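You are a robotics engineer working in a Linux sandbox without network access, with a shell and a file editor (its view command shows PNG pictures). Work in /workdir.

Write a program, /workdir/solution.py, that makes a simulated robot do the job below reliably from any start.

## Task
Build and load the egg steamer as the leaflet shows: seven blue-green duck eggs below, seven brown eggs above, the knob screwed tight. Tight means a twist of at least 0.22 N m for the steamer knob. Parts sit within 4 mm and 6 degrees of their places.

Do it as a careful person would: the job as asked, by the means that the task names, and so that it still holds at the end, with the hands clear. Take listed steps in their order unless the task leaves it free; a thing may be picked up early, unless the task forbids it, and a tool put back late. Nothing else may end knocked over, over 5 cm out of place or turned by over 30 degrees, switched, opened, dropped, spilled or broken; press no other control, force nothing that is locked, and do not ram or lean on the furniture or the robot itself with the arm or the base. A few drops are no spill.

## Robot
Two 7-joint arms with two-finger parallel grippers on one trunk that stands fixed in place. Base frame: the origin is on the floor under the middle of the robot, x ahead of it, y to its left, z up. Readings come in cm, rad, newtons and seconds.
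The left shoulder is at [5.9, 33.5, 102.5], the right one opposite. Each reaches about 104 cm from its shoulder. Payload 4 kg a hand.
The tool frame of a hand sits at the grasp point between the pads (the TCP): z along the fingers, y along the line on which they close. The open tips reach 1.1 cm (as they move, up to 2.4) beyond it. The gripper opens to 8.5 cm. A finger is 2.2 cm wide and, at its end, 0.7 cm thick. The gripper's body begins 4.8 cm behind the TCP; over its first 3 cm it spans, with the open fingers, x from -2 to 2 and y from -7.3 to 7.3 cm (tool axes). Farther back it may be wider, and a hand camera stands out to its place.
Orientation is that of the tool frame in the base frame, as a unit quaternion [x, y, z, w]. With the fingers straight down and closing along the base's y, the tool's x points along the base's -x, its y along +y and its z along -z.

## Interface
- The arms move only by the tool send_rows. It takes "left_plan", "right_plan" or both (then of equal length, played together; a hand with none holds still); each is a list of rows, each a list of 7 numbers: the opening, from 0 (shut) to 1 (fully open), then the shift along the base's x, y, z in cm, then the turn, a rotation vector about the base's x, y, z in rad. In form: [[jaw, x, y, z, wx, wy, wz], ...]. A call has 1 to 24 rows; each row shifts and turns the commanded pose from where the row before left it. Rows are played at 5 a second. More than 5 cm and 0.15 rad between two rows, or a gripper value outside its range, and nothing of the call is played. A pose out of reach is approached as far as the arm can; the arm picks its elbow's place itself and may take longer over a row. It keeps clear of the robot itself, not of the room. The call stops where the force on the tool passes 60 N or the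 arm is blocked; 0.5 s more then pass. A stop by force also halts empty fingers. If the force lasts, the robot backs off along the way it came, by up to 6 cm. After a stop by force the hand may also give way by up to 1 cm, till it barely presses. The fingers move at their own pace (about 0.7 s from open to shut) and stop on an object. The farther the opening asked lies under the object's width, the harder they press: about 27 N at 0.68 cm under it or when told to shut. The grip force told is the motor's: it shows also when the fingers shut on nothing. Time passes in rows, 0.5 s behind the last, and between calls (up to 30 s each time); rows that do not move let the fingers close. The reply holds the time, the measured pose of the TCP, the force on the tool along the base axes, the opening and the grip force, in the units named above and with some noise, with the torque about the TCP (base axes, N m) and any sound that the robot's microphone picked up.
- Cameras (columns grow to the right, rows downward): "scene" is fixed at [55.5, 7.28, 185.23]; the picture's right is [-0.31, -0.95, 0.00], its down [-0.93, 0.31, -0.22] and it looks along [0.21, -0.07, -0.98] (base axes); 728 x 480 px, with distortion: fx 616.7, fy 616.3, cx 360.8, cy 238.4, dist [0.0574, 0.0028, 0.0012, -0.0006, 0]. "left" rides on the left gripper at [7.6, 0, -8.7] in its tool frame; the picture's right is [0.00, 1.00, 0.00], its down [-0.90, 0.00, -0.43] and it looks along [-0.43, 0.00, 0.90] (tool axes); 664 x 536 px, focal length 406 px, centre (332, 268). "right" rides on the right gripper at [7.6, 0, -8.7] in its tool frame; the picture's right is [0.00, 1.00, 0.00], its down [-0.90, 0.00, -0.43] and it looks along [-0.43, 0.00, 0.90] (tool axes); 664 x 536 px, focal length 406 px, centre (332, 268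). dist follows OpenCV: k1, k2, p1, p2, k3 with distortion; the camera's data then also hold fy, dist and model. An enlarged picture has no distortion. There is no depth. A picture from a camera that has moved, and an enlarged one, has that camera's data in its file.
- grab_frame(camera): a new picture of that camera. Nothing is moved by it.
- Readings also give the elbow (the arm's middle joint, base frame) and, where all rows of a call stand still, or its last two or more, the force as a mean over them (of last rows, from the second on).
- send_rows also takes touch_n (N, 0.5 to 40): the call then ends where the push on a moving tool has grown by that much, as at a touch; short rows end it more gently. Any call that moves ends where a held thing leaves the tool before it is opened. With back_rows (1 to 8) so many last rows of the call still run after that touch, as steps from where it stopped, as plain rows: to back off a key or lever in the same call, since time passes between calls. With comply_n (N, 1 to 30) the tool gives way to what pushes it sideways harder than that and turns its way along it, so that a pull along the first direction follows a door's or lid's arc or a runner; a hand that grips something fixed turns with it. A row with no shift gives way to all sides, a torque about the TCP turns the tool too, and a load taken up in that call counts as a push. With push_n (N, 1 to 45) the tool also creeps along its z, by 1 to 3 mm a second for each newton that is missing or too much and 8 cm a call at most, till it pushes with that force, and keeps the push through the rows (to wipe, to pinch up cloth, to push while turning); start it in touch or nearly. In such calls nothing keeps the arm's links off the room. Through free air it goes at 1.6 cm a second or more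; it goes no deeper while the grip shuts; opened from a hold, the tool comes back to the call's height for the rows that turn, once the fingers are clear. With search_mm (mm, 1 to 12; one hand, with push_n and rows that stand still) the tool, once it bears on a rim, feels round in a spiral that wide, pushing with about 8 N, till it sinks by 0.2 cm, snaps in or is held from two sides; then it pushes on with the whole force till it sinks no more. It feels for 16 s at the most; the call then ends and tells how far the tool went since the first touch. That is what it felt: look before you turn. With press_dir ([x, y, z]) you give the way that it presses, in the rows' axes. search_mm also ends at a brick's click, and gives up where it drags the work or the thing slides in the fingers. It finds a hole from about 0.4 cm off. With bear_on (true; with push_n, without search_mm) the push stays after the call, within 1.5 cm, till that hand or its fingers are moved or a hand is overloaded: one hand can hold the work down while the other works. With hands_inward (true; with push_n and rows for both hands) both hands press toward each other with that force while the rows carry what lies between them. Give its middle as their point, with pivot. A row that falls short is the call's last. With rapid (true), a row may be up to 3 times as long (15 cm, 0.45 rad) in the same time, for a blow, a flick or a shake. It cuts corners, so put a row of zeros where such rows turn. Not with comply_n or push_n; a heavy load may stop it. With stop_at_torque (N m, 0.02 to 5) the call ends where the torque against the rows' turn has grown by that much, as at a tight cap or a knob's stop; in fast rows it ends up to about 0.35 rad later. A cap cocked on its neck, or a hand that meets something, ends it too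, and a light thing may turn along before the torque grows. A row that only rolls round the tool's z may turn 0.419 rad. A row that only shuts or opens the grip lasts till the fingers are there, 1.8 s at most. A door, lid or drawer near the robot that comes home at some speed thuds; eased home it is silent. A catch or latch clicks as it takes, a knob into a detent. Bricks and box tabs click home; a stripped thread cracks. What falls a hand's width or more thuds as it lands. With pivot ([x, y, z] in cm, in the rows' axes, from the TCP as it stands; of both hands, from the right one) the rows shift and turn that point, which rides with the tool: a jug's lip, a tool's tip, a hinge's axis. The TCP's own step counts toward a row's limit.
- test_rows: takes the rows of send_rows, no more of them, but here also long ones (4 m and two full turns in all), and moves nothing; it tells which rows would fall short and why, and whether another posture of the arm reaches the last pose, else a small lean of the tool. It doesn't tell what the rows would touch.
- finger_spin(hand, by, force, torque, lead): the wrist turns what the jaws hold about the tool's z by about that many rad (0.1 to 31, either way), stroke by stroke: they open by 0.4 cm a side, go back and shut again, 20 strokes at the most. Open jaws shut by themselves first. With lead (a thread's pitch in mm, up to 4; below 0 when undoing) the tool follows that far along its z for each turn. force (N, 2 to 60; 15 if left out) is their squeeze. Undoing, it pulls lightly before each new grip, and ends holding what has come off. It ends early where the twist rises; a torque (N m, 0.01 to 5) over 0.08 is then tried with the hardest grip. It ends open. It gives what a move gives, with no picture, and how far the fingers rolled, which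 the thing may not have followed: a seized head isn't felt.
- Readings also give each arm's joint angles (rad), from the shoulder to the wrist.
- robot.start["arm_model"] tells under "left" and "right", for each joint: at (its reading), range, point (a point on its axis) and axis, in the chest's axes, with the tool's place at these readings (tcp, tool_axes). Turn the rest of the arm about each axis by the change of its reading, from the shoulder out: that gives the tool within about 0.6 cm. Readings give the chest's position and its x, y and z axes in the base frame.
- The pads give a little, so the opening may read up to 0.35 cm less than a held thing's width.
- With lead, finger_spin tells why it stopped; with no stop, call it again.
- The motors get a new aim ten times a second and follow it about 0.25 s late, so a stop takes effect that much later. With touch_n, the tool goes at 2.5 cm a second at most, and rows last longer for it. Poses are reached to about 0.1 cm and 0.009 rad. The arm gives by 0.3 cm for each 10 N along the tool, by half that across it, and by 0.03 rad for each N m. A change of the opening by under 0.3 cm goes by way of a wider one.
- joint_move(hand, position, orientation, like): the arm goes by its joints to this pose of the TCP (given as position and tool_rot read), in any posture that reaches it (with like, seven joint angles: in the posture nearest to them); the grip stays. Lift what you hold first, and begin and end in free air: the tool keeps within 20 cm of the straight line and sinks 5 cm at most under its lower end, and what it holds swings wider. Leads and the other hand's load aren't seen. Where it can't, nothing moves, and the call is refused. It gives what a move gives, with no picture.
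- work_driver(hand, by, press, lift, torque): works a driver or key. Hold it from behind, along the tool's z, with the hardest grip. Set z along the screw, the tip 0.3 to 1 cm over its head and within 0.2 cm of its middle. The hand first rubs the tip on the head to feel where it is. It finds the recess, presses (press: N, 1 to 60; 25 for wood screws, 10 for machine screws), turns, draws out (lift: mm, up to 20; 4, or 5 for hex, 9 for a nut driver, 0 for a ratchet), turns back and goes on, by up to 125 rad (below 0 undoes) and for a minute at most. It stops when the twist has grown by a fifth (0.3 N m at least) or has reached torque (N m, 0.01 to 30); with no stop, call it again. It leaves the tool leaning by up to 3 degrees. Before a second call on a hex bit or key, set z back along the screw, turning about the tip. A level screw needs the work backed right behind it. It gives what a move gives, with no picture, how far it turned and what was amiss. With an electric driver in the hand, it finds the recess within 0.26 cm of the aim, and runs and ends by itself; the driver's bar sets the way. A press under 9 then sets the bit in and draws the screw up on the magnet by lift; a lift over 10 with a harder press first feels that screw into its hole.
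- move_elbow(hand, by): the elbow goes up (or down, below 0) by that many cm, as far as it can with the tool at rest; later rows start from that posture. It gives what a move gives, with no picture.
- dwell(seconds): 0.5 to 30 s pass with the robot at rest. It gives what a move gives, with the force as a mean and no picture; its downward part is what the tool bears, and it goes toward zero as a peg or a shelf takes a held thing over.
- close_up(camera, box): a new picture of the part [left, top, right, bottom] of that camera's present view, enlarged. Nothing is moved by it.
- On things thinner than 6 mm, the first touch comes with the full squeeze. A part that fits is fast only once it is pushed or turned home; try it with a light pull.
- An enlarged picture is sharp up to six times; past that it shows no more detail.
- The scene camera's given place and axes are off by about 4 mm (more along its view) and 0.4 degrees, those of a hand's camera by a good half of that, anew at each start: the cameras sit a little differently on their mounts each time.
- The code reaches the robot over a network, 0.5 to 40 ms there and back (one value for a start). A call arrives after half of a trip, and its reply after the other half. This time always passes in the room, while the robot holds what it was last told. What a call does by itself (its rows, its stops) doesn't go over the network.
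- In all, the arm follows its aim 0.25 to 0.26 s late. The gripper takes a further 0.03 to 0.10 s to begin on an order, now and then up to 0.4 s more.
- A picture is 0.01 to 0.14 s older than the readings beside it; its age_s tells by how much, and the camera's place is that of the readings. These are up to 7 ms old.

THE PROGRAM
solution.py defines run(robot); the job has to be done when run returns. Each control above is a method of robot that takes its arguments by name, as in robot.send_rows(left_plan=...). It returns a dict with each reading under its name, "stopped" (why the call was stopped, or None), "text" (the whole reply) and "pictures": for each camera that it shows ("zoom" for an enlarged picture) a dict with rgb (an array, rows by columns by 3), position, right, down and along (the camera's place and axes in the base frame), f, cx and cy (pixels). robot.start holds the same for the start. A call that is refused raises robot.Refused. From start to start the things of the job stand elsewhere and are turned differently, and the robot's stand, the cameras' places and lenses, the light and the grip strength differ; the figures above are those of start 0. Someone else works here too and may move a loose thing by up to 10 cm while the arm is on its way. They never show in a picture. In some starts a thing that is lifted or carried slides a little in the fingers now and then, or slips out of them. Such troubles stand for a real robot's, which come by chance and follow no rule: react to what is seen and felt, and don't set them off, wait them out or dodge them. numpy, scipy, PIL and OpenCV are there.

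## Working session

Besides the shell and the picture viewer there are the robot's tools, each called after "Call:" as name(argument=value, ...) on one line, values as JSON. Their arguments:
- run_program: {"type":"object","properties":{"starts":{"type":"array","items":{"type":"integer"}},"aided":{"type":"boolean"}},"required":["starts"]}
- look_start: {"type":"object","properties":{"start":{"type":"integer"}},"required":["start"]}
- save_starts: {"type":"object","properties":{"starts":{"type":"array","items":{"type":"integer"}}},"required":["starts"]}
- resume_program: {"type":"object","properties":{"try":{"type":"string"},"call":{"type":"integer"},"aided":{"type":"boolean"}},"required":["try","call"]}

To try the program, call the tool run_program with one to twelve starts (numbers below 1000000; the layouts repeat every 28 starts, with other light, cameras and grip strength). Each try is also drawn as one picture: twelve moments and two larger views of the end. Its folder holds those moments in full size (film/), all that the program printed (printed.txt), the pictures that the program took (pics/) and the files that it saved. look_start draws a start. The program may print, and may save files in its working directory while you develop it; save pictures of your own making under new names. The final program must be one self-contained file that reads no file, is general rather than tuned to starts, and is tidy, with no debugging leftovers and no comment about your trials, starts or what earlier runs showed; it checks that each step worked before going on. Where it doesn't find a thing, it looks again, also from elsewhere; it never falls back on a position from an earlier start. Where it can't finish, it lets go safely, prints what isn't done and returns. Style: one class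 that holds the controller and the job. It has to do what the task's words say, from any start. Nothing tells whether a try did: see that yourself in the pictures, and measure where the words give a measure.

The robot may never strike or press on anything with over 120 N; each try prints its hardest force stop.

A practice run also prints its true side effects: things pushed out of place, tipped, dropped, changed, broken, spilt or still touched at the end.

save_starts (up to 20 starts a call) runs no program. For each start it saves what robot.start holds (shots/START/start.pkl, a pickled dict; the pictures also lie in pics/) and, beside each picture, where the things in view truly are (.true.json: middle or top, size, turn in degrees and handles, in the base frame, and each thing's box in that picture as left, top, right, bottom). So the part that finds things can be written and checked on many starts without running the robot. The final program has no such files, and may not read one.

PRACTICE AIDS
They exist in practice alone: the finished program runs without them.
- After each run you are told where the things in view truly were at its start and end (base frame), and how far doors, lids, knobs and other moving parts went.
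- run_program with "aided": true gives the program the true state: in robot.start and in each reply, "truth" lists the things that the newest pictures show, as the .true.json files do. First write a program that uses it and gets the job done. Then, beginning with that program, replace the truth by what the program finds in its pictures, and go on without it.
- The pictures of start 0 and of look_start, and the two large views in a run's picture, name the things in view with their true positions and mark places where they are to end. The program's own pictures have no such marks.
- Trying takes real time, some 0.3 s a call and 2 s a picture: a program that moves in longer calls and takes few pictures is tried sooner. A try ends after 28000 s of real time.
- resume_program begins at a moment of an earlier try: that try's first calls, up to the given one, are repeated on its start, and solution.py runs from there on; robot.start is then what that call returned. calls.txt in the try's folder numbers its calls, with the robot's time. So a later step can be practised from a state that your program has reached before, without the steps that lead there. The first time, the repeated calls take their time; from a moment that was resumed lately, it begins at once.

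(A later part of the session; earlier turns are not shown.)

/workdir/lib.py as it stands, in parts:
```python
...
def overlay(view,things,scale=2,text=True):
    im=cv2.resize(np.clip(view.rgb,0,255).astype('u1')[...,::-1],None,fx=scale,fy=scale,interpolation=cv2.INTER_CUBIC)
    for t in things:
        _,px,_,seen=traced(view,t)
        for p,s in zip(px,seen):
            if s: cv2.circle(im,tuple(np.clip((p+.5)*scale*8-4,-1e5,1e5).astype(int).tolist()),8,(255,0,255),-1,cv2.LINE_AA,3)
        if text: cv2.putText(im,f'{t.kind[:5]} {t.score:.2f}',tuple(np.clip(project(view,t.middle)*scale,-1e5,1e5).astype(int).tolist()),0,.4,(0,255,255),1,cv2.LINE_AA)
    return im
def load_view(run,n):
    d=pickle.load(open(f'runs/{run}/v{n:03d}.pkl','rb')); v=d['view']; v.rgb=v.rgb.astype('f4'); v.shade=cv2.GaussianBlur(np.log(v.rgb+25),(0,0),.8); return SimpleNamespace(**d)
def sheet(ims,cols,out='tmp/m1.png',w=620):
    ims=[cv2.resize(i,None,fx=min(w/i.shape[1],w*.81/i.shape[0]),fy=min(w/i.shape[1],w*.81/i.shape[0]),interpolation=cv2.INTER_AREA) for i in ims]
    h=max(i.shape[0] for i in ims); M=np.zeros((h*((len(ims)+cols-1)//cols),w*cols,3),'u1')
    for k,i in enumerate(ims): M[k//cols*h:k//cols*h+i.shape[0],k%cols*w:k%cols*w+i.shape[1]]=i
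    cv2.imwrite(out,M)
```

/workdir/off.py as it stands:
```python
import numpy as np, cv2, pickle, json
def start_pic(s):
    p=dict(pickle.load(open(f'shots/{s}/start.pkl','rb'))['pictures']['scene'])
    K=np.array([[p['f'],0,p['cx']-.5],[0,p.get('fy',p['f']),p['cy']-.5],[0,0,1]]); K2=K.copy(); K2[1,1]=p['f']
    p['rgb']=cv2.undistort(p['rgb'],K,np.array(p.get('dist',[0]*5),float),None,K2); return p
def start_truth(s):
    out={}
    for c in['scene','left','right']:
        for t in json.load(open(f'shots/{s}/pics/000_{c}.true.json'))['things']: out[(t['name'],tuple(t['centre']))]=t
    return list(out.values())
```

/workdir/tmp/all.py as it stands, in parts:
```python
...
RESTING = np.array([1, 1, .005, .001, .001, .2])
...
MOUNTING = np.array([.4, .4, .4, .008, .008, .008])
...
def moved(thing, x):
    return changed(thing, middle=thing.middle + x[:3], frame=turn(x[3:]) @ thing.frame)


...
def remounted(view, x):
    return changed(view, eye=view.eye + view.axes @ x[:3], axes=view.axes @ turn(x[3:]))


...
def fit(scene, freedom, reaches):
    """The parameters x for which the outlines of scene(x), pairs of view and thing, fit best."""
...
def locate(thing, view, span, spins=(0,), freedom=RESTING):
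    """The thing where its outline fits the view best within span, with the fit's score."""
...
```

```bash
cd /workdir && cat src/d_motion.py src/e_looking.py; sed -n 18,55p src/b_vision.py
```

```text
class EggSteamer:
    """Controls both arms and does the job. A step that fails raises RuntimeError."""

    def __init__(self, robot):
        self.robot = robot
        self.state = dict(robot.start)
        self.aim = {hand: self.pose(hand) for hand in SIDES}
        self.jaw = dict.fromkeys(SIDES, OPEN)
        self.shoulder = {hand: np.add(robot.start['chest position'],
                                      robot.start['arm_model'][hand]['point'][1]) for hand in SIDES}
        self.cameras = {name: make_view(picture)
                        for name, picture in robot.start['pictures'].items()}
        for hand, (position, rotation) in self.aim.items():
            self.cameras[hand] = carried(self.cameras[hand], (-position @ rotation, rotation.T))
        self.mounts = {name: np.zeros(6) for name in self.cameras}
        self.wound = dict.fromkeys(SIDES, 0.)
        self.stack, self.loose, self.room = [], [], None
        self.calibrated = self.surveyed = self.tight = False
        self.hand, self.held, self.source = 'left', None, None

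    # ------------------------------------------------------------ moving

    def call(self, control, **arguments):
        self.state.update(getattr(self.robot, control)(**arguments))

    def pose(self, hand):
        return (np.array(self.state[hand + '_position']),
                Rotation.from_quat(self.state[hand + '_tool_rot']).as_matrix())

    def plan(self, poses):
        """The rows that take the working hand through the poses, as a control's argument."""
        legs = zip([self.aim[self.hand], *poses], poses)
        return {self.hand + '_plan': [
            np.r_[self.jaw[self.hand] / OPEN, b[0] - a[0], turn_between(a[1], b[1])].tolist()
            for a, b in legs]}

    def move(self, *path, step=4., **guard):
        """Moves the working hand along a path; tells whether a guard stopped it on the way."""
        poses = paced([self.aim[self.hand], *path], step)
        for first in range(0, len(poses), 24):
            part = poses[first:first + 24]
            self.call('send_rows', **self.plan(part), **guard)
            reached = self.pose(self.hand)
            astray = (np.linalg.norm(reached[0] - part[-1][0]) > 1
                      or np.linalg.norm(turn_between(reached[1], part[-1][1])) > .1)
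            gave_way = self.state['stopped'] or astray or 'comply_n' in guard
            self.aim[self.hand] = reached if gave_way else part[-1]
            self.check_hold()
            if self.state['stopped'] and guard:
                return True
            if self.state['stopped'] or astray:
                raise RuntimeError(f'the {self.hand} hand did not get where it was sent')
        return False

    def grip(self, width):
        self.jaw[self.hand] = np.clip(width, 0, OPEN)
        self.call('send_rows', **self.plan([self.aim[self.hand]]))

    def check_hold(self):
        if self.held and abs(self.state[self.hand + '_gripper_width'] + .1
                             - grip_width(self.held)) > .3:
            raise RuntimeError(f'the {self.held.kind} is not properly in the fingers')

    def things(self):
        return self.loose + self.stack + [egg for part in self.stack for egg in eggs_of(part)]

    def clearance(self, poses, balls, without=None):
        """For each pose and each ball that rides on the tool, the gap to the nearest thing."""
        balls = at_poses(balls, poses)
        gap = balls[:, 2] - balls[:, 3] - TABLE_HEIGHT + .2
        for thing in self.things():
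            if thing is not without:
                gap = np.minimum(gap, gaps(balls, thing))
        return gap.reshape(len(poses), -1)

    def rating(self, hand, poses, jaw, without=None, margin=.05):
        """The cost of working through these poses; infinite if they are too tight or too far."""
        effort = max(strain(self.shoulder[hand], pose) for pose in poses)
        if effort > 1:
            return np.inf
        gap = self.clearance(poses, hand_balls(jaw), without)
        crowding = np.exp(-gap.min(0).clip(0) / .3).sum() + 4 * np.exp(-gap.min() / .15)
        return effort + crowding if gap.min() > margin else np.inf

    def routes(self, goal):
        """Clear ways for the working hand to a pose, the best first."""
        start, balls, rated = self.aim[self.hand], hand_balls(self.jaw[self.hand]), []
        if self.held:
            balls = np.vstack([balls, balls_of(self.held)])
        least = min(self.clearance([start, goal], balls).min() - .1, .8)
        for lift, pull in product((0, 3, 6, 10, 15, 21), (0, 7, 14)):
            path = arch(start, goal, lift, pull, self.wound[self.hand])
            gap = self.clearance(path, balls).min(1)
            effort = max(strain(self.shoulder[self.hand], pose) for pose in path)
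            if gap.min() > least:
                tight = np.sum(np.maximum(2.5 - gap, 0) ** 2)
                rated.append((tight + 8 * max(effort - .6, 0) + (lift + pull) / 5, path))
        return [path for _, path in sorted(rated, key=lambda pair: pair[0])]

    def travel(self, goal):
        """Brings the working hand to a pose past all things; tells whether there was a way."""
        for path in self.routes(goal)[:3]:
            if 'short' not in self.robot.test_rows(**self.plan(path[1::2]))['text']:
                self.move(*path)
                self.wound[self.hand] = tool_angles(goal[1])[0]
                position, rotation = self.pose(self.hand)
                self.aim[self.hand] = ((position + goal[0]) / 2,
                                       turn(turn_between(goal[1], rotation) / 2) @ goal[1])
                return True
        return False

    def is_parked(self, hand):
        return np.linalg.norm(self.pose(hand)[0] - PARKED[hand]) < 1

    def untwist(self, pose):
        """Brings the working hand to a pose by its joints; tells whether the arm found a way."""
        try:
            self.call('joint_move', hand=self.hand, position=pose[0].tolist(), like=EASY_JOINTS,
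                      orientation=Rotation.from_matrix(pose[1]).as_quat().tolist())
        except self.robot.Refused:
            return False
        self.aim[self.hand], self.wound[self.hand] = self.pose(self.hand), 0.
        return True

    def park(self, hand):
        """Takes a hand out of the way, into an easy posture."""
        self.hand, goal = hand, (PARKED[hand], tool_frame(0, 0))
        x, _, z = self.aim[hand][0]
        if not self.is_parked(hand) and (x > 50 or z < 100) and not self.travel(goal):
            self.move(raised(self.aim[hand], max(104 - z, 0)))
        twisted = np.abs(np.subtract(self.state[hand + '_joint angles'], EASY_JOINTS)).max() > 1
        if (twisted or not self.is_parked(hand)) and not self.untwist(goal):
            straight = PARKED[hand] + [14, 0, 8], tool_frame(10 * SIDES[hand], 55)
            self.travel(straight)
            self.untwist(straight)
            if not (self.travel(goal) or self.untwist(goal)):
                raise RuntimeError(f'the {hand} hand cannot be parked')

    def go_to_best(self, options):
        """Travels to the cheapest option that can be reached, if need be from a fresh posture."""
        options = sorted((option for option in options if option.cost < np.inf),
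                         key=lambda option: option.cost)
        for afresh, option in product((False, True), options[:8]):
            for hand in SIDES:
                if (afresh or hand != option.hand) and not self.is_parked(hand):
                    self.park(hand)
            self.hand = option.hand
            self.jaw[self.hand] = getattr(option, 'jaw', self.jaw[self.hand])
            if self.travel(option.pose):
                return option
        raise RuntimeError('no pose for this step can be reached')
    # ------------------------------------------------------------ looking

    def camera_at(self, hand, pose):
        """Place and axes of a hand's camera at a pose, with that hand's own blind spots."""
        width = grip_width(self.held) if self.held else self.jaw[hand]
        return carried(changed(self.cameras[hand], blockers=hand_balls(width)), pose)

    def look(self, camera, balls=None):
        """A new view from a camera: the whole of it, or the part that shows the balls."""
        if camera in SIDES:
            expected = self.camera_at(camera, self.pose(camera))
        else:
            joints = [(self.shoulder[hand], self.state[hand + '_elbow'],
                       backed(self.pose(hand), WRIST_BACK)[0], self.pose(hand)[0]) for hand in SIDES]
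            expected = changed(self.cameras[camera], blockers=np.vstack(
                [chain(a, b, 7.5, 8) for arm in joints for a, b in zip(arm, arm[1:])]))
        box = np.array([(0, 0), expected.size])
        if balls is not None:
            pixels = project(expected, balls[:, :3])
            margin = (balls[:, 3].max() + 3) * pixels_per_cm(expected, balls[:, :3].mean(0))
            part = np.clip([pixels.min(0) - margin, pixels.max(0) + margin], *box)
            box = part if np.ptp(part, axis=0).min() > 50 else box
        self.call('close_up', camera=camera, box=box.astype(int).flatten().tolist())
        view = make_view(self.state['pictures']['zoom'], expected.blockers)
        return remounted(view, self.mounts[camera])

    def past_others(self, view, thing):
        """The view with blind spots for all that may hide a part of this thing."""
        others = self.things() + ([in_room(self.held, self.pose(self.hand))] if self.held else [])
        balls = [balls_of(other) - [0, 0, 0, .25] for other in others
                 if other.kind not in ('foot', 'board', 'unknown') and apart(other.middle, thing.middle) < 25
                 and np.linalg.norm(other.middle - thing.middle) > .01]
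        return changed(view, blockers=np.vstack([view.blockers, *balls]))

    def find(self, thing, view, span, spins=(0,), freedom=RESTING, least=.5):
        """A thing as the view shows it, near where it is expected."""
        found = locate(thing, self.past_others(view, thing), span, spins, freedom)
        if found.score < least:
            raise RuntimeError(f'the {thing.kind} is not where it was expected')
        return found

    def face(self, thing, distance, tilts, hands=SIDES, roll=0):
        """Brings a hand's camera to where it sees a thing well."""
        options = []
        for hand, offset, tilt in product(hands, range(-60, 61, 20), tilts):
            azimuth = bearing(thing.middle - self.shoulder[hand]) + offset
            rotation = tool_frame(azimuth, tilt) @ spin(roll)
            camera = remounted(self.camera_at(hand, (np.zeros(3), rotation)), self.mounts[hand])
            pose = thing.middle - camera.eye - distance * camera.axes[:, 2], rotation
            gap = self.clearance([pose], hand_balls(self.jaw[hand])).min()
            effort = strain(self.shoulder[hand], pose)
            if gap > 1.5 and effort < 1:
                view = self.past_others(self.camera_at(hand, pose), thing)
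                seen = in_sight(view, outline(thing, view.eye)[:, :3]).mean()
                cost = (effort - 3 * seen + abs(offset) / 200 + abs(tilt - tilts[0]) / 60
                        + .5 * self.is_parked(hand))
                options.append(SimpleNamespace(cost=cost, hand=hand, pose=pose))
        self.go_to_best(options)

    def view_of(self, thing, *placing):
        self.face(thing, *placing)
        return self.look(self.hand, balls_of(thing))

    def calibrate(self):
        """Finds how each camera sits on its mount, from its views of the plates."""
        plates = [thing for thing in self.loose if thing.kind == 'plate']
        for hand in SIDES:
            plate = min(plates, key=lambda thing: apart(thing.middle, self.shoulder[hand]))
            views = [self.view_of(plate, 30, tilts, [hand], roll)
                     for tilts, roll in (((35, 25), 45), ((58, 48), 0), ((35, 25), -45))]
            rough = locate(plate, views[1], 2.5, (-3, 0, 3))
            x = fit(lambda x: [(remounted(view, x[:6]), moved(rough, x[6:])) for view in views],
                    np.r_[MOUNTING, RESTING], [.9, .6, .4, .25, .15, .1, .1])
            if min(agreement(remounted(view, x[:6]), moved(rough, x[6:]), .05)[0]
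                   for view in views) < .65:
                raise RuntimeError('the plate moved while it was looked at')
            self.mounts[hand] += x[:6]
            vars(plate).update(vars(moved(rough, x[6:])))
            self.park(hand)
        view = self.look('scene')
        self.mounts['scene'] += fit(lambda x: [(remounted(view, x), plate) for plate in plates],
                                    MOUNTING * 4, [1.5, 1, .7, .5, .3, .3])

    def overviews(self):
        """Views of the table: from the scene camera, then from the hands at several places."""
        for hand in (self.hand, *SIDES):
            self.park(hand)
        view = self.look('scene')
        self.room = depth_in(colour_masks(view, TABLE_HEIGHT)['table'])
        yield view
        for x, y in ((62, 22), (62, -22), (82, 25), (82, -25), (68, 0), (62, 45), (62, -45)):
            self.face(make_thing('plate', (x, y, TABLE_HEIGHT + 1)), 42, (40, 30, 55))
            yield self.look(self.hand)

    def note(self, found):
        """Keeps those of the things found that don't lie where another thing is known to be."""
        for thing in found:
            if not any(apart(thing.middle, other.middle) < min(thing.radius, other.radius, 5)
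                       for other in self.loose + self.stack
                       if (other.kind in FLAT) == (thing.kind in FLAT) and other.kind != 'unknown'):
                self.loose.append(thing)

    def missing(self, kinds):
        return [kind for kind in kinds if self.to_do().count(kind)
                > sum(thing.kind == kind for thing in self.loose)]

    def top_disc(self):
        return [part for part in self.stack if part.kind in ('foot', 'plate')][-1]

    def shift_steamer(self, shift):
        for part in self.stack:
            part.middle = part.middle + shift * [1, 1, 0]

    def find_steamer(self, view):
        """Finds the foot, or the plate that covers it; tells whether it showed."""
        if not self.stack:
            foot = make_thing('foot', (0, 0, TABLE_HEIGHT + ROUND['foot'][1] / 2))
            for foot in find_discs(view, foot)[:1]:
                rod = make_thing('rod', (*foot.middle[:2], TABLE_HEIGHT + ROUND['rod'][1] / 2))
                self.stack = [foot, rod]
            return bool(self.stack)
        disc = self.top_disc()
        for found in find_discs(view, disc):
            if apart(found.middle, disc.middle) < 14:
                self.shift_steamer(found.middle - disc.middle)
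                disc.frame = found.frame
                if disc is self.stack[-1]:
                    self.count_eggs(disc, view)
                return True
        return False

    def count_eggs(self, plate, view):
        """Takes from a view which holes of the top plate hold an egg."""
        kind = 'duck egg' if plate is self.stack[3] else 'hen egg'
        eggs = [egg_in(plate, index, kind) for index in range(7)]
        mask = colour_masks(view, eggs[0].middle[2] + 1)[EGG_COLOUR[kind]]
        plate.eggs = {index: kind for index, egg in enumerate(eggs)
                      if mask[np.linalg.norm(MAP - egg.middle[:2], axis=-1) < 1.3].mean() > .4}

    def find_large_things(self, view):
        self.note(find_discs(view, make_thing('plate', (0, 0, TABLE_HEIGHT + 1))))
        masks = colour_masks(view, SPECK_HEIGHT)
        for kind in ('red tray', 'blue tray'):
            self.note(find_flat(view, kind, masks[kind]))
        trays = [thing for thing in self.loose if 'tray' in thing.kind]
        brown = colour_masks(view, TABLE_HEIGHT + FLAT['board'][2])['brown']
        for tray in trays:
            brown &= ~covered(outline(tray, view.eye))
        self.note(find_flat(view, 'board', brown))
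        masks = colour_masks(view, TABLE_HEIGHT + 3.6)
        for kind, colour in EGG_COLOUR.items():
            self.note(egg for egg in find_eggs(view, kind, masks[colour], trays)
                      if not self.stack or apart(egg.middle, self.stack[0].middle) > 11)

    def find_small_parts(self, overview):
        """Looks closely at each speck in a view till all small parts are told apart."""
        masks = colour_masks(overview, SPECK_HEIGHT)
        specks = [make_thing('unknown', (*point[:2], TABLE_HEIGHT + ROUND['unknown'][1] / 2))
                  for point in find_specks(overview, masks, self.things())]
        boards = [thing for thing in self.loose if thing.kind == 'board']
        self.loose += specks
        for speck in specks:
            point = np.r_[speck.middle[:2], SPECK_HEIGHT]
            sight = chain(*(at_height(overview, point, TABLE_HEIGHT + z) for z in (0, 6.3)), .7, 9)
            known = any(gaps(sight, thing).min() < 0 for thing in self.loose
                        if thing.kind in SMALL_PARTS)
            if self.missing(SMALL_PARTS) and not known:
                view = self.past_others(self.view_of(speck, 23, (65, 50, 35)), speck)
                best = max(readings_of(view, point, boards), key=lambda part: part.score)
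                if best.score > .5:
                    self.note([best])
        self.loose = [thing for thing in self.loose if thing.kind != 'unknown']

    def survey(self, kinds):
        """Finds the steamer and the things of these kinds anew, looking on till none is missing."""
        steamer_seen, self.loose = False, []
        for view in self.overviews():
            steamer_seen = steamer_seen or self.find_steamer(view)
            self.find_large_things(view)
            if set(self.missing(kinds)) & set(SMALL_PARTS):
                self.find_small_parts(view)
            if steamer_seen and not self.missing(kinds):
                return
        raise RuntimeError('not found: ' + ', '.join(self.missing(kinds) or ['the steamer']))

    spine = np.linspace(along(thing, low), along(thing, high), count + 2)[1:-1]
    points = np.vstack([spine + radius * (cosine * near + sign * side) for sign in (1, -1)])
    return np.c_[points, np.tile([*axis, seen and cosine < .8], (2 * count, 1))]


def drum(thing, radius, low, high, eye, top_radius=None, bore=None):
    """Outline of a cylinder, with the mouth of its bore."""
    axis = thing.frame[:, 2]
    across = np.linalg.norm(np.cross(eye - thing.middle, axis))
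    slope = unit(eye - thing.middle) @ axis
    parts = [flanks(thing, radius, low, high, eye, 2 + int(2.5 * (high - low)))]
    for height, sign, rim in ((high, 1, top_radius or radius), (low, -1, radius)):
        middle = along(thing, height)
        faces = sign * unit(eye - middle) @ axis > .12
        parts.append(circle(middle, axis, rim, eye, 32, (-2 if faces else rim / across + .15, 2)))
        if bore:
            parts.append(circle(middle, axis, bore, eye, 18, (-2 if sign * slope > .3 else 2, 2)))
    return np.vstack(parts)


def egg_outline(egg, eye):
    axis = egg.frame[:, 2]
    level = -np.cos(np.linspace(0, np.pi, 41))
    radii = .99 * egg.radius * np.sqrt(1 - level ** 2) * (1 + .13 * level)
    heights = level * egg.height / 2
    slopes = np.arctan2(-np.gradient(radii), np.gradient(heights))
    ring = circle(egg.middle, unit(egg.middle - eye), 1, egg.middle + [.1, 1, 0], 48)
    normals = ring[:, :3] - egg.middle
    for _ in range(3):
        slope = np.arcsin(np.clip(normals @ axis, -1, 1))
        points = (egg.middle + np.outer(np.interp(slope, slopes, heights), axis)
                  + np.interp(slope, slopes, radii)[:, None]
                  * unit(normals - np.outer(normals @ axis, axis)))
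        rays = unit(points - eye)
        normals = unit(normals - (normals * rays).sum(1, keepdims=True) * rays)
    above_seat = (points - egg.middle)[:, 2] > (-egg.height if is_lying(egg) else -1)
    return np.c_[points, np.cross(normals, rays), above_seat]
```

```bash
cd /workdir && cat src/f_job.py src/z_dev.py
```

```text
    # ------------------------------------------------------------ handling

    def grasps(self, thing, hands, tilts, depths, margin=.05):
        """Ways to grip a thing with its axis at one of these tilts to the fingers."""
        options = []
        spares = (.9,) if thing.kind in EGG_IN_TRAY else (1.6, .9)
        for hand, tilt, depth, spare in product(hands, tilts, depths, spares):
            if is_lying(thing):
                hold = gripped(thing, tilt, min(depth, thing.radius - .15))
                ends = [thing] if thing.kind in EGG_IN_TRAY else [thing, flipped(thing)]
                ways = [(end, -UP) for end in ends]
            else:
                hold = gripped(thing, tilt, depth)
                natural = bearing(thing.middle - self.shoulder[hand])
                ways = [(thing, heading(natural + offset)) for offset in range(-72, 73, 12)]
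            for seen_as, forward in ways:
                pose = holding_pose(hold, thing.middle, forward, seen_as.frame[:, 2])
                poses = [backed(pose, back) for back in (0, 1.5, 3.5, HOVER)] + [raised(pose, 4)]
                jaw = grip_width(thing) + spare
                cost = (self.rating(hand, poses, jaw, thing, margin) + .3 * tilts.index(tilt)
                        - 1.5 * depth - .5 * spare + .2 * self.is_parked(hand))
                options.append(SimpleNamespace(
                    cost=cost, hand=hand, jaw=jaw, pose=backed(pose, HOVER), thing=thing,
                    seen_as=seen_as, hold=hold, forward=forward))
        return options

    def approach(self, pose, thing):
        """Slides the open fingers round a thing."""
        self.move(backed(pose, HOVER - 1.5), pose, step=.5, touch_n=4)
        if np.linalg.norm(self.pose(self.hand)[0] - pose[0]) > .4:
            raise RuntimeError(f'the fingers met something on their way to the {thing.kind}')

    def pick(self, options):
        """Takes up a thing by the best of these grasps, after a last look at it."""
        grasp = self.go_to_best(options)
        view = self.look(self.hand, balls_of(grasp.thing))
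        thing = self.find(grasp.seen_as, view, 1.2, (0, -4, 4))
        pose = holding_pose(grasp.hold, thing.middle, grasp.forward, thing.frame[:, 2])
        self.approach(pose, thing)
        self.grip(grip_width(thing) - GRIPS[thing.kind][2])
        self.loose = [other for other in self.loose if other is not grasp.thing]
        self.held, self.source = in_tool(thing, self.pose(self.hand)), pose
        self.held.middle[1] = 0
        self.check_hold()
        self.move(raised(pose, 3), step=1.5)

    def in_hand(self):
        return in_room(self.held, self.pose(self.hand))

    def review_hold(self, view):
        """Takes from a view how the held thing really sits in the fingers."""
        thing = self.in_hand()
        found = locate(thing, self.past_others(view, thing), .5, freedom=IN_HAND)
        if found.score > .55:
            self.held = in_tool(found, self.pose(self.hand))

    def lower(self, height, step, **guard):
        """Lowers the held thing's bottom to that height; tells whether it touched before."""
        pose = self.aim[self.hand]
        drop = bottom(in_room(self.held, pose)) - height
        return drop > 0 and self.move(raised(pose, -drop), step=step, **guard)

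    def draw_back(self, jaw):
        self.grip(jaw)
        pose = self.aim[self.hand]
        self.move(backed(pose, 3), raised(backed(pose, HOVER), 1.5), step=2.5)

    def let_go(self, spare):
        """Opens the fingers by spare, draws back and returns the thing as it was left."""
        thing, self.held = self.in_hand(), None
        self.draw_back(grip_width(thing) + spare)
        return thing

    def put_down(self, places):
        """Sets the held thing down at the best of the places: pairs of a cost and a tool pose."""
        pose = self.go_to_best([SimpleNamespace(cost=cost, hand=self.hand, pose=raised(pose, 3))
                                for cost, pose in places]).pose
        self.move(raised(pose, -2.5), raised(pose, -3.1), step=.3, touch_n=3)
        self.loose.append(self.let_go(.9))

    def free_places(self):
        """Places on the open table for the held thing, turned as it was when it was taken."""
        thing, places = in_room(self.held, self.source), []
        height = TABLE_HEIGHT + (thing.radius if is_lying(thing) else thing.height / 2)
        spots, room = map_at(height)[::8, ::8].reshape(-1, 3), self.room[::8, ::8].flatten()
        for other in self.things():
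            room = np.minimum(room, gaps(np.c_[spots, np.zeros(len(spots))], other))
        for spot, space in zip(spots[room > 3.5], room[room > 3.5]):
            pose = self.source[0] + spot - thing.middle, self.source[1]
            effort = strain(self.shoulder[self.hand], pose)
            if effort < .8:
                places.append((2 * effort + apart(spot, thing.middle) / 30 - min(space, 7) / 2, pose))
        return places

    # ------------------------------------------------------------ the job

    def start_on_rod(self, seat, depth, turns):
        """Gets the held part's bore over the rod's tip and that deep onto it."""
        rod, jaw = self.stack[1], grip_width(self.held)
        for _ in range(3):
            tip = along(rod, rod.height / 2 + self.held.height / 2)
            options = []
            for offset in turns:
                forward = heading(bearing(tip - self.shoulder[self.hand]) + offset)
                pose = holding_pose(self.held, tip, forward)
                way = [raised(pose, z) for z in np.linspace(1.2, seat - top(rod), 8)]
                beside = pose[0] + 1.2 * UP - (self.held.radius + 6) * forward, pose[1]
                options.append(SimpleNamespace(
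                    cost=self.rating(self.hand, way, jaw + 1.4, rod) + abs(offset - turns[0]) / 60,
                    hand=self.hand, pose=beside, forward=forward))
            forward = self.go_to_best(options).forward
            self.review_hold(self.look(self.hand, balls_of(self.in_hand())))
            view = self.look(self.hand, balls_of(rod)[-6:])
            self.shift_steamer(self.find(rod, view, 1.3).middle - rod.middle)
            pose = holding_pose(self.held, along(rod, rod.height / 2 + self.held.height / 2), forward)
            self.move(raised(pose, 1.1), raised(pose, .6), step=2.5)
            if self.lower(top(rod) - 1.4, .3, touch_n=2.5):
                self.call('send_rows', **self.plan([self.aim[self.hand]] * 3), push_n=4,
                          search_mm=3, press_dir=[0, 0, -1])
                self.aim[self.hand] = self.pose(self.hand)
            if bottom(self.in_hand()) < top(rod) - depth:
                return
            self.move(raised(self.aim[self.hand], 2.5), step=1.5)
        raise RuntimeError(f'the {self.held.kind} does not go onto the rod')

    def seat_height(self):
        return TABLE_HEIGHT + FOOT_FLOOR + sum(part.height for part in self.stack[2:])

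    def take_part(self, kind):
        """Picks a part up ready for the rod; one that is hemmed in goes to a free spot first."""
        part = max((thing for thing in self.loose if thing.kind == kind),
                   key=lambda thing: thing.middle[1])
        options = self.grasps(part, SIDES, *GRIPS[kind][:2], margin=.35)
        if min(option.cost for option in options) == np.inf:
            tilts = (90, 75, 60) if is_lying(part) else (30, 15, 0, 52, 68)
            self.pick(self.grasps(part, SIDES, tilts, (1.1, .7)))
            self.put_down(self.free_places())
            options = self.grasps(self.loose[-1], SIDES, *GRIPS[kind][:2])
        self.pick(options)

    def thread(self, kind):
        """Slides a spacer, plate or sleeve down the rod onto what is there."""
        seat = self.seat_height()
        self.take_part(kind)
        self.start_on_rod(seat, .6, (0, -15, 15, -30, 30))
        for _ in range(5):
            if not self.lower(seat + .45, .8, touch_n=7, comply_n=1.2):
                break
        self.lower(seat - .6, .15, touch_n=3)
        if abs(bottom(self.in_hand()) - seat) > .45:
            raise RuntimeError(f'the {kind} does not reach its seat')
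        part = self.let_go(1.4)
        middle = *self.stack[1].middle[:2], seat + part.height / 2
        self.stack.append(make_thing(kind, middle, spin(bearing(part.frame[:, 0]))))

    def review_plate(self, plate, view, least=.5):
        found = self.find(plate, view, .8, range(-24, 25, 3), ROCKING, least)
        self.shift_steamer(found.middle - plate.middle)
        plate.frame = found.frame

    def load_egg(self, kind):
        """Stands an egg in the near hole of the top plate and turns the next hole near with it."""
        plate, lower_plate = self.top_disc(), self.stack[3]
        eggs = [thing for thing in self.loose if thing.kind == kind]
        if not plate.eggs:
            plate.loader = 'left' if eggs[0].middle[1] > plate.middle[1] else 'right'
        hand, last = plate.loader, len(plate.eggs) == 6
        if last and plate is not lower_plate:
            near = min(eggs_of(lower_plate), key=lambda egg: apart(egg.middle, self.shoulder[hand]))
            self.face(near, 26, (78, 70), [hand])
            self.review_plate(lower_plate, self.look(hand, balls_of(lower_plate)), .3)
        tilts, depths, _ = GRIPS[kind]
        self.pick([grasp for egg in eggs
                   for grasp in self.grasps(egg, [hand], tilts, depths[-1:] if last else depths)])

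        home = bearing(plate.middle - self.shoulder[hand]) - 10 * SIDES[hand]

        def inward(index):
            return bearing(plate.middle - hole(plate, index))

        def seated(offset):
            egg = egg_in(plate, index, kind)
            return holding_pose(self.held, egg.middle, heading(inward(index) + offset),
                                egg.frame[:, 2])

        index = min(set(range(7)) - set(plate.eggs), key=lambda k: abs(wrap(inward(k) - home)))
        options = []
        for offset in range(-25, 26, 5):
            pose = seated(offset)
            cost = self.rating(hand, [pose, backed(pose, 2), raised(pose, 3)], grip_width(self.held) + .5)
            options.append(SimpleNamespace(
                cost=cost + abs(offset + 15 * SIDES[hand]) / 100, hand=hand, offset=offset,
                pose=(pose[0] + 6.5 * UP - 5 * heading(inward(index)), pose[1])))
        offset = self.go_to_best(options).offset
        view = self.look(hand)
        self.review_plate(plate, view)
        self.review_hold(view)
        pose = seated(offset)
        self.move(raised(pose, 5.5), raised(pose, 3), step=2.5)
        if self.move(raised(pose, .45), step=.5, touch_n=4):
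            raise RuntimeError(f'the {kind} does not go into its hole')
        if not last:
            angle = wrap(home - inward(index)) + SIDES[hand] * HOLE_ANGLE
        else:
            angle = wrap(bearing(lower_plate.frame[:, 0]) - bearing(plate.frame[:, 0]), HOLE_ANGLE)
        if abs(angle) > 1:
            angles = [*np.linspace(0, angle + HOLE_PLAY * np.sign(angle), 9)[1:], angle]
            if self.move(*[swung(raised(pose, .45), plate.middle, a) for a in angles],
                         step=2, touch_n=7):
                angle = wrap(bearing(plate.middle - self.in_hand().middle) - inward(index))
            plate.frame = spin(angle) @ plate.frame
        self.lower(bottom(egg_in(plate, index, kind)) - .05, .15, touch_n=3)
        plate.eggs[index] = kind
        self.let_go(.5)
        egg = egg_in(plate, index, kind)
        self.find(egg, self.look(hand, balls_of(egg)), .4, freedom=IN_HAND)

    def start_knob(self):
        """Sets the knob on the rod and gives it a first twist to catch the thread."""
        self.take_part('knob')
        self.start_on_rod(self.seat_height(), .2, (35, 20, 0))
        middle = self.in_hand().middle
        self.stack.append(make_thing('knob', middle))
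        pose, self.held = self.aim[self.hand], None
        angle = bearing(middle - self.shoulder[self.hand]) - 35 - tool_angles(pose[1])[0]
        self.move(*[swung(pose, middle, a) for a in np.linspace(0, angle, 9)[1:]], step=2,
                  stop_at_torque=RUNNING_TORQUE)
        self.draw_back(grip_width(self.stack[-1]) + 1.4)

    def tighten_knob(self):
        """Runs the knob down stroke by stroke, and tightens it with a slow, firm one."""
        knob, width = self.stack[-1], grip_width(self.stack[-1])
        seated = self.seat_height() - knob.height / 2
        hold = gripped(knob, 50, 1.9)
        hold.middle += .5 * hold.frame[:, 2]

        def pose_at(hand, angle):
            return holding_pose(hold, knob.middle,
                                heading(bearing(knob.middle - self.shoulder[hand]) + angle))

        def angle_now():
            return (tool_angles(self.aim[hand][1])[0]
                    - bearing(knob.middle - self.shoulder[hand]))

        def turn_to(angle, **options):
            return self.move(*[pose_at(hand, a) for a in np.linspace(angle_now(), angle, 13)[1:]],
                             **options)

        def regrip(angle, jaw):
            self.grip(width + .9)
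            turn_to(angle)
            self.grip(jaw)
            if abs(self.state[hand + '_gripper_width'] - width) > .35:
                raise RuntimeError('the knob is not properly in the fingers')

        hand = self.go_to_best([
            SimpleNamespace(cost=self.rating(hand, [pose_at(hand, 20)], width + .9, knob),
                            hand=hand, jaw=width + 1.4, pose=backed(pose_at(hand, 0), HOVER))
            for hand in SIDES]).hand
        found = self.find(knob, self.look(hand, balls_of(knob)), 1.3)
        self.shift_steamer(found.middle - knob.middle)
        self.approach(pose_at(hand, 0), knob)
        reach = max([20] + [angle for angle in range(25, 56, 5)
                            if strain(self.shoulder[hand], pose_at(hand, angle)) < .8])
        for _ in range(3200 // (2 * reach)):
            regrip(reach, width - .55)
            firm = turn_to(-reach, stop_at_torque=RUNNING_TORQUE)
            drop = THREAD_PITCH * (reach - angle_now()) / 360
            knob.middle[2] = max(knob.middle[2] - drop, seated)
            if firm and knob.middle[2] < seated + .4 or knob.middle[2] == seated:
                regrip(20, 0)
                if (turn_to(-20, step=.4, stop_at_torque=TIGHT_TORQUE + .11)
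                        or self.twist() > TIGHT_TORQUE + .02):
                    self.tight = True
                    return self.draw_back(width + 1.4)
        raise RuntimeError('the knob does not get tight')

    def twist(self):
        """The torque with which the knob resists being turned further."""
        self.call('dwell', seconds=.6)
        return self.state[self.hand + '_wrist_torque'][2]

    def make_safe(self):
        """After a step has failed: sets down what is still held and lifts the hand clear."""
        hand = self.hand
        self.aim[hand] = self.pose(hand)
        if self.held and self.state[hand + '_gripper_width'] > grip_width(self.held) - .35:
            rod, thing = self.stack[1], self.in_hand()
            if apart(thing.middle, rod.middle) < 1.5:
                self.move(raised(self.aim[hand], max(top(rod) + 1.5 - bottom(thing), 0)), step=1)
            elif apart(self.aim[hand][0], self.source[0]) > 1:
                self.move(raised(self.aim[hand], 4), step=1.5)
            self.put_down([(0, self.source)])
        self.held = None
        self.grip(self.state[hand + '_gripper_width'] + .8)
        self.move(backed(self.aim[hand], 4), step=1.5)

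    def to_do(self):
        return STEPS[sum(1 + len(part.eggs) for part in self.stack[2:]) + self.tight:]

    def do_step(self):
        if not self.calibrated:
            self.survey(['plate'])
            self.calibrate()
            self.calibrated = True
        if not self.surveyed:
            self.survey(GRIPS)
            self.surveyed = True
        kind = self.to_do()[0]
        if kind in EGG_IN_TRAY:
            self.load_egg(kind)
        elif kind == 'knob':
            self.start_knob()
        elif kind == 'tightening':
            self.tighten_knob()
        else:
            self.thread(kind)

    def do_job(self):
        setbacks = []
        while self.to_do() and setbacks.count(len(self.to_do())) < 4:
            try:
                self.do_step()
            except (RuntimeError, self.robot.Refused) as trouble:
                print(f'Setback: {trouble}.')
                setbacks.append(len(self.to_do()))
                self.surveyed = False
                with suppress(RuntimeError, self.robot.Refused):
                    self.make_safe()
        for hand in (self.hand, *SIDES):
            with suppress(RuntimeError, self.robot.Refused):
                self.park(hand)
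        print('Not done: ' + ', '.join(self.to_do()) if self.to_do() else 'The steamer is built.')


def run(robot):
    EggSteamer(robot).do_job()


# ======== development only ========
import pickle, time, os
np.set_printoptions(precision=2, suppress=True, linewidth=200)
_log = None
def log(*a):
    global _log
    _log = _log or open('log.txt', 'w')
    print(*a, file=_log, flush=True)
def wrapm(name, after=None, before=None):
    f = getattr(EggSteamer, name)
    def g(self, *a, **k):
        if before: before(self, *a, **k)
        r = f(self, *a, **k)
        if after: after(self, r, *a, **k)
        return r
    setattr(EggSteamer, name, g)
def lean(t): return round(float(np.degrees(np.arccos(min(1, abs(t.frame[2, 2]))))), 1)
def _call(self, r, control, **k):
    self.n = getattr(self, 'n', 0) + 1
    s, h = self.state, self.hand
    if control in ('close_up', 'grab_frame'): log(f"  t={s['t']} {control} {k.get('camera')}"); return
    extra = {a: b for a, b in k.items() if not a.endswith('_plan') and a not in ('position', 'orientation', 'like')}
    n = len(k.get(h + '_plan', []))
    notes = [(l[:40] if 'touch_n' in k else l[:400]) for l in s['text'].split('\n') if not l.startswith(('t:', 'left_', 'right_', 'chest', 'truth', 'left joints', 'right joints'))]
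    log(f"  t={s['t']} {control[:5]} {h[0]} n={n} {np.array(s[h+'_position'])} {tool_angles(self.pose(h)[1]).round()} F{s[h+'_wrist_force']} T{s[h+'_wrist_torque']} w{s[h+'_gripper_width']} g{s[h+'_grip_force']} q{np.round(s[h+'_joint angles'],1)}", extra or '', notes or '')
wrapm('call', _call)
def _look(self, view, camera, balls=None):
    self.nv = getattr(self, 'nv', 0) + 1
    if SAVE_VIEWS:
        pickle.dump(dict(view=changed(view, rgb=view.rgb.astype('u1'), shade=None, fields={}), loose=self.loose, stack=self.stack, held=self.held, pose=self.pose(self.hand), balls=balls, t=self.state['t']), open(f'v{self.nv:03d}.pkl', 'wb'))
    log(f'  view {self.nv}')
    if 'truth' in self.state and camera == 'scene' and balls is None: show_truth(self)
wrapm('look', _look)
def show_truth(self, names=('',)):
    for t in self.state.get('truth') or []:
        if any(n in t['name'] for n in names): log('    T', t['name'], t['centre'], 'yaw', t['yaw'], 'tilt', t['tilt'])
_locate = locate
def locate(*a, **k):
    global LAST
    LAST = _locate(*a, **k); return LAST
def _find(self, found, thing, view, span, *a, **k):
    log(f'    find {thing.kind} score {found.score:.2f} at {found.middle} d {found.middle - thing.middle} turn {np.degrees(turn_between(thing.frame, found.frame))}')
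wrapm('find', _find)
def _survey(self, r, kinds):
    log('survey', self.mounts)
    for t in self.stack + self.loose: log(f'    S {t.kind} {t.middle} yaw {bearing(t.frame[:, 2 if is_lying(t) else 0]):.0f} lean {lean(t)} score {t.score:.2f}')
wrapm('survey', _survey)
_readings = readings_of
def readings_of(view, point, boards):
    r = _readings(view, point, boards)
    log('    speck', point, [(p.kind, lean(p), round(float(p.middle[2]), 1), round(float(p.score), 2)) for p in sorted(r, key=lambda p: -p.score)[:4]])
    return r
wrapm('travel', lambda self, r, goal: r or log('    NO WAY', self.hand, goal[0], tool_angles(goal[1])))
SAVE_VIEWS = True
def _review(self, r, view):
    log(f'    hold {self.held.kind} {self._h0.middle} score {LAST.score:.2f} -> d {self.held.middle - self._h0.middle} turn {np.degrees(turn_between(self._h0.frame, self.held.frame))}')
wrapm('review_hold', _review, lambda self, view: setattr(self, '_h0', self.held))
def _best(self, o, options):
    if hasattr(o, 'hold'): log(f"    grasp {o.thing.kind} {o.hand} cost {o.cost:.2f} jaw {o.jaw:.1f} hold {o.hold.middle} tilt {np.degrees(np.arccos(-o.hold.frame[2,2])):.0f} of {sum(p.cost < np.inf for p in options)}")
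    if hasattr(o, 'offset'): log(f"    offset {o.offset} cost {o.cost:.2f}")
wrapm('go_to_best', _best)
def _step(self, *a):
    k = len(STEPS) - len(self.to_do())
    log(f"STEP {self.to_do()[0]} {k} t={self.state['t']} wall={time.time() - T0:.0f} call={self.robot.count}")
    light = lambda v: changed(v, rgb=None, shade=None, fields={})
    d = dict(vars(self), robot=self.robot.count, state={a: b for a, b in self.state.items() if a not in ('pictures', 'truth')}, cameras={n: light(v) for n, v in self.cameras.items()})
    pickle.dump(d, open(f'state_{k}_{self.robot.count}.pkl', 'wb'))
    self._kind = self.to_do()[0]
    if k >= STOP_AT_STEP: raise SystemExit
class Counting:
    def __init__(self, robot, count=0): self._r, self.count, self.start, self.Refused = robot, count, robot.start, robot.Refused
    def __getattr__(self, name):
        def f(**k):
            self.count += 1
            return getattr(self._r, name)(**k)
        return f
RESUME = None
STOP_AT_STEP = 99
def run(robot):
    if RESUME:
        import base64, zlib
        job = EggSteamer.__new__(EggSteamer); vars(job).update(pickle.loads(zlib.decompress(base64.b64decode(RESUME))))
        job.robot = Counting(robot, job.robot); job.state.update(robot.start)
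    else: job = EggSteamer(Counting(robot))
    try: job.do_job()
    except SystemExit: print('stopped for development')
    log('END')
    if 'truth' in robot.start:
        job.call('grab_frame', camera='scene'); show_truth(job)
        if len(job.stack) > 6:
            for t in [job.stack[-1]] + eggs_of(job.stack[5])[::2]:
                c = project(job.cameras['scene'], t.middle); job.call('close_up', camera='scene', box=[int(v) for v in (*(c - 25), *(c + 25))]); show_truth(job, ('knob', 'hen', 'sleeve', 'plate'))
def _after(self, r, *a):
    if 'truth' in self.robot.start and self.to_do()[:1] != (self._kind,):
        self.call('grab_frame', camera='scene'); show_truth(self)
for _n in ('thread', 'load_egg', 'start_knob', 'tighten_knob'): wrapm(_n, _after, _step)
def _safe(self):
    import traceback, sys
    log('TROUBLE', traceback.format_exc().strip().split('\n')[-1], 'last fit', LAST.kind, LAST.middle, round(float(LAST.score), 2), [f.name for f in traceback.extract_tb(sys.exc_info()[2]) if f.name != 'g'])
    if STOP_AT_TROUBLE: raise SystemExit
wrapm('make_safe', None, _safe)
T0 = time.time()
STOP_AT_TROUBLE = False
```

```bash
cd /workdir && cat lib.py | head -80; cat tmp/t_v.py; cat tmp/t_c2.py; head -40 runs/017_start30/log.txt | cut -c1-260
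```

```text
import glob,os,pickle,json,time
_here=os.path.dirname(os.path.abspath(__file__))
open(_here+'/tmp/all.py','w').write(''.join(open(_f).read() for _f in sorted(glob.glob(_here+'/src/[a-w]_*.py')))); exec(compile(open(_here+'/tmp/all.py').read(),_here+'/tmp/all.py','exec'))
np.set_printoptions(precision=2,suppress=True,linewidth=170)
from off import start_pic,start_truth
def load_pic(f):
    j=json.load(open(f[:-4]+'.json')); j['rgb']=cv2.imread(f)[...,::-1].copy(); return j
def overlay(view,things,scale=2,text=True):
    im=cv2.resize(np.clip(view.rgb,0,255).astype('u1')[...,::-1],None,fx=scale,fy=scale,interpolation=cv2.INTER_CUBIC)
    for t in things:
        _,px,_,seen=traced(view,t)
        for p,s in zip(px,seen):
            if s: cv2.circle(im,tuple(np.clip((p+.5)*scale*8-4,-1e5,1e5).astype(int).tolist()),8,(255,0,255),-1,cv2.LINE_AA,3)
        if text: cv2.putText(im,f'{t.kind[:5]} {t.score:.2f}',tuple(np.clip(project(view,t.middle)*scale,-1e5,1e5).astype(int).tolist()),0,.4,(0,255,255),1,cv2.LINE_AA)
    return im
def load_view(run,n):
    d=pickle.load(open(f'runs/{run}/v{n:03d}.pkl','rb')); v=d['view']; v.rgb=v.rgb.astype('f4'); v.shade=cv2.GaussianBlur(np.log(v.rgb+25),(0,0),.8); return SimpleNamespace(**d)
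def sheet(ims,cols,out='tmp/m1.png',w=620):
    ims=[cv2.resize(i,None,fx=min(w/i.shape[1],w*.81/i.shape[0]),fy=min(w/i.shape[1],w*.81/i.shape[0]),interpolation=cv2.INTER_AREA) for i in ims]
    h=max(i.shape[0] for i in ims); M=np.zeros((h*((len(ims)+cols-1)//cols),w*cols,3),'u1')
    for k,i in enumerate(ims): M[k//cols*h:k//cols*h+i.shape[0],k%cols*w:k%cols*w+i.shape[1]]=i
    cv2.imwrite(out,M)
from lib import *
import sys
ims=[]
for a in sys.argv[2:]:
    run,ns=a.split(':')
    for n in ns.split(','):
        d=load_view(run,int(n)); ims.append(overlay(d.view,[t for t in d.loose+d.stack+([in_room(d.held,d.pose)] if d.held else []) if t.kind!='unknown'],1,False))
sheet(ims,int(sys.argv[1]))
from lib import *
for run,ns in (('017_start30',(2,3,4)),('017_start30',(5,6,7)),('017_start29',(2,3,4)),('017_start29',(5,6,7)),('017_start31',(2,3,4)),('017_start31',(5,6,7)),('017_start33',(2,3,4)),('017_start33',(5,6,7))):
    ds=[load_view(run,n) for n in ns]; views=[d.view for d in ds]
    plate=min([t for t in ds[0].loose if t.kind=='plate'],key=lambda t:np.linalg.norm(t.middle-views[1].eye))
    rough=locate(plate,views[1],2.5,(-3,0,3))
    x=fit(lambda x:[(remounted(v,x[:6]),moved(rough,x[6:])) for v in views],np.r_[MOUNTING,RESTING],[.9,.6,.4,.25,.15,.1,.1])
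    print(run,ns,x[:3],np.degrees(x[3:6]),moved(rough,x[6:]).middle,[round(float(agreement(remounted(v,x[:6]),moved(rough,x[6:]),.05)[0]),2) for v in views])
  t=7.6 joint l n=0 [37.92 42.99 97.99] [-0.  0.  0.] F[0.7, 0.8, 0.4] T[-0.01, 0.02, 0.02] w8.53 g0.1 q[-0.3  0.1 -0.   1.9  0.   1.1  0.3] {'hand': 'left'} 
    NO WAY right [ 38. -43.  98.] [ 0. -0. -0.]
  t=9.2 send_ r n=4 [ 50.92 -19.05 104.16] [180.  -0.   0.] F[-1.0, -0.5, -0.7] T[0.01, -0.04, 0.01] w8.52 g0.2 q[-0.2  0.5 -0.9  1.4  0.4  1.4  2.5]  
  t=16.2 joint r n=0 [ 38.   -42.98  98.04] [ 0. -0.  0.] F[0.5, 0.5, -0.7] T[0.0, -0.02, 0.01] w8.52 g0.1 q[-0.3  0.1 -0.   1.9  0.   1.1  0.3] {'hand': 'right'} 
  t=16.2 close_up scene
  view 1
    T steamer foot [82.8, 5.4, 83.1] yaw -84.0 tilt 0
    T short spacer [57.5, 29.0, 75.1] yaw -120.0 tilt 0
    T duck egg [63.1, 40.8, 77.8] yaw 9.0 tilt 90
    T duck egg [63.1, 34.6, 77.8] yaw -9.0 tilt 90
    T duck egg [63.1, 28.4, 77.8] yaw 9.0 tilt 90
    T duck egg [63.1, 22.2, 77.8] yaw 24.0 tilt 90
    T duck egg [68.7, 37.7, 77.9] yaw 6.0 tilt 90
    T duck egg [68.7, 31.5, 77.8] yaw 180.0 tilt 90
    T duck egg [68.7, 25.3, 77.9] yaw -6.0 tilt 90
    T egg plate [84.7, 32.2, 75.0] yaw -98.0 tilt 0
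    T long spacer [68.0, 13.5, 76.7] yaw -178.0 tilt 0
    T hen egg [64.5, -14.4, 77.4] yaw 101.0 tilt 90
    T hen egg [65.8, -20.5, 77.5] yaw -31.0 tilt 90
    T hen egg [67.0, -26.6, 77.5] yaw 55.0 tilt 90
    T hen egg [68.3, -32.6, 77.4] yaw -135.0 tilt 90
    T hen egg [70.6, -16.3, 77.5] yaw 31.0 tilt 90
survey {'scene': array([0., 0., 0., 0., 0., 0.]), 'right': array([0., 0., 0., 0., 0., 0.]), 'left': array([0., 0., 0., 0., 0., 0.])}
    S foot [82.73  5.23 74.7 ] yaw -0 lean 0.0 score 0.85
    S rod [82.73  5.23 83.12] yaw 0 lean 0.0 score 0.00
    S plate [84.63 32.1  75.  ] yaw 18 lean 0.0 score 0.98
    S plate [100.43 -22.14  75.  ] yaw -13 lean 0.0 score 0.92
    S red tray [65.66 31.63 75.2 ] yaw 90 lean 0.0 score 0.87
    S blue tray [ 69.06 -23.5   75.2 ] yaw 102 lean 0.0 score 0.80
    S board [61.73  2.4  74.4 ] yaw 86 lean 0.0 score 0.89
    S duck egg [63.01 34.48 77.83] yaw -0 lean 0.0 score 0.97
    S duck egg [68.64 25.16 77.83] yaw 0 lean 0.0 score 0.97
    S duck egg [62.99 40.69 77.83] yaw 0 lean 0.0 score 0.98
    S duck egg [68.62 31.38 77.83] yaw 0 lean 0.0 score 0.97
    S duck egg [68.6  37.58 77.83] yaw -0 lean 0.0 score 0.98
    S duck egg [63.01 28.28 77.83] yaw -0 lean 0.0 score 0.97
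    S duck egg [63.03 22.07 77.83] yaw -0 lean 0.0 score 0.96
    S hen egg [ 65.77 -20.8   77.45] yaw 0 lean 0.0 score 0.92
    S hen egg [ 68.32 -32.95  77.45] yaw -0 lean 0.0 score 0.88
    S hen egg [ 71.9  -22.65  77.45] yaw -0 lean 0.0 score 0.94
```

```bash
cd /workdir && ./py tmp/t_c2.py; grep -n "view [2-9]$" -B3 runs/017_start30/log.txt | cut -c1-230 | head -50; cat > tmp/t_c3.py <<'E'
from lib import *
run,ns='017_start30',(5,6,7)
ds=[load_view(run,n) for n in ns]; views=[d.view for d in ds]
plate=min([t for t in ds[0].loose if t.kind=='plate'],key=lambda t:np.linalg.norm(t.middle-views[1].eye))
rough=locate(plate,views[1],2.5,(-3,0,3))
print(rough.middle, rough.score, [ (locate(plate,v,2.5,(-3,0,3)).middle, locate(plate,v,2.5,(-3,0,3)).score) for v in views])
x=fit(lambda x:[(remounted(v,x[:6]),moved(rough,x[6:])) for v in views],np.r_[MOUNTING,RESTING],[.9,.6,.4,.25,.15,.1,.1])
sheet([overlay(remounted(v,x[:6]),[moved(rough,x[6:])],1,False) for v in views],3)
E
./py tmp/t_c3.py
```

```text
017_start30 (2, 3, 4) [-0.24  0.19 -0.41] [ 0.03 -0.15  0.05] [84.62 32.22 75.  ] [0.98, 0.97, 0.98]
017_start30 (5, 6, 7) [-0.29 -0.08  0.44] [ 0.21  0.09 -0.09] [100.33 -21.89  75.  ] [0.97, 0.43, 0.97]
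017_start29 (2, 3, 4) [0.02 0.01 0.25] [-0.04  0.26 -0.28] [81.18 41.54 75.  ] [0.97, 0.96, 0.98]
017_start29 (5, 6, 7) [-0.04 -0.17  0.42] [-0.07 -0.01  0.  ] [ 87.56 -28.83  75.  ] [0.98, 0.94, 0.97]
017_start31 (2, 3, 4) [-0.13  0.05  0.27] [-0.24 -0.12  0.16] [82.86 29.62 75.  ] [0.97, 0.97, 0.98]
017_start31 (5, 6, 7) [ 0.11 -0.03 -0.26] [0.24 0.13 0.37] [ 77.78 -29.17  75.  ] [0.98, 0.94, 0.98]
017_start33 (2, 3, 4) [ 0.07  0.13 -0.14] [ 0.    0.01 -0.16] [82.94 36.24 75.  ] [0.98, 0.98, 0.98]
017_start33 (5, 6, 7) [-0.14 -0.08 -0.19] [0.05 0.22 0.17] [ 95.19 -26.23  75.  ] [0.98, 0.97, 0.98]
44-    S hen egg [ 70.62 -16.57  77.45] yaw -0 lean 0.0 score 0.93
45-  t=22.4 send_ l n=13 [77.03 28.67 92.24] [-52.  24.  26.] F[0.4, -0.3, -0.2] T[0.06, 0.0, -0.01] w8.53 g0.1 q[-0.   0.7 -0.2  1.4  0.3  0.4  0.5]  
46-  t=22.4 close_up left
47:  view 2
48-  t=25.6 send_ l n=9 [71.75 32.37 89.35] [-1. 58. -0.] F[0.5, 0.0, 0.2] T[0.02, 0.01, -0.02] w8.53 g0.0 q[-0.1  0.7 -0.1  2.  -0.  -0.6  0.1]  
49-  t=25.6 close_up left
50:  view 3
51-  t=28.7 send_ l n=9 [77.16 36.07 92.23] [ 50.  24. -26.] F[0.2, 0.7, 0.0] T[0.0, 0.02, 0.02] w8.53 g0.2 q[ 0.1  0.7  0.3  1.5 -0.6  0.5 -0.2]  
52-  t=28.7 close_up left
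53:  view 4
54-  t=33.1 send_ l n=13 [37.94 42.95 97.96] [-0.  0. -0.] F[0.3, -0.6, 0.6] T[0.0, 0.03, -0.01] w8.53 g0.1 q[-0.1  0.1  0.3  1.9 -0.   1.1  0.4]  
55-  t=37.6 send_ r n=17 [ 93.69 -26.86  92.34] [-44.  24.  26.] F[0.7, -0.6, 0.7] T[0.0, 0.01, 0.02] w8.52 g0.0 q[ 0.1  1.2  0.2  0.4 -0.3  0.9 -0.7]  
56-  t=37.6 close_up right
57:  view 5
58-  t=40.9 send_ r n=10 [ 87.75 -23.53  89.13] [ 7. 58.  0.] F[1.1, -0.1, -0.6] T[-0.01, -0.04, -0.05] w8.52 g0.0 q[ 0.1  0.9  0.   1.4  0.1 -0.2 -0.1]  
59-  t=40.9 close_up right
60:  view 6
61-  t=43.9 send_ r n=9 [ 92.49 -19.23  92.17] [ 57.  24. -26.] F[-0.1, -0.8, 0.0] T[-0.01, 0.03, -0.04] w8.52 g0.1 q[ 0.1  1.2 -0.3  0.5  0.4  0.9  0.6]  
62-  t=43.9 close_up right
63:  view 7
--
66-  t=47.4 send_ r n=6 [ 90.16 -19.64  95.4 ] [ 57.  24. -26.] F[0.3, -0.6, 0.4] T[-0.02, -0.04, -0.03] w8.52 g0.0 q[ 0.1  1.1 -0.3  0.6  0.4  0.9  0.6]  
67-  t=51.6 send_ r n=17 [ 38.1  -42.81  98.09] [ 0. -0. -0.] F[0.6, -1.0, -0.6] T[0.03, -0.01, 0.0] w8.52 g0.1 q[-0.3  0.1 -0.1  1.9  0.   1.1  0.3]  
68-  t=51.6 close_up scene
69:  view 8
--
107-    S hen egg [ 70.62 -16.57  77.45] yaw -0 lean 0.0 score 0.93
108-  t=58.2 send_ l n=14 [77.24 28.24 91.66] [-52.  24.  26.] F[0.3, -0.1, -0.4] T[0.01, 0.0, 0.02] w8.53 g0.1 q[ 0.1  0.7 -0.   1.4  0.1  0.4  0.6]  
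109-  t=58.2 close_up left
110:  view 9
[ 99.99 -21.95  75.  ] 0.9340692306645539 [(array([ 99.97, -22.07,  75.  ]), np.float64(0.737715691003479)), (array([ 99.99, -21.95,  75.  ]), np.float64(0.9340692306645539)), (array([100.3, -22.1,  75. ]), np.float64(0.5645505995752659))]
```

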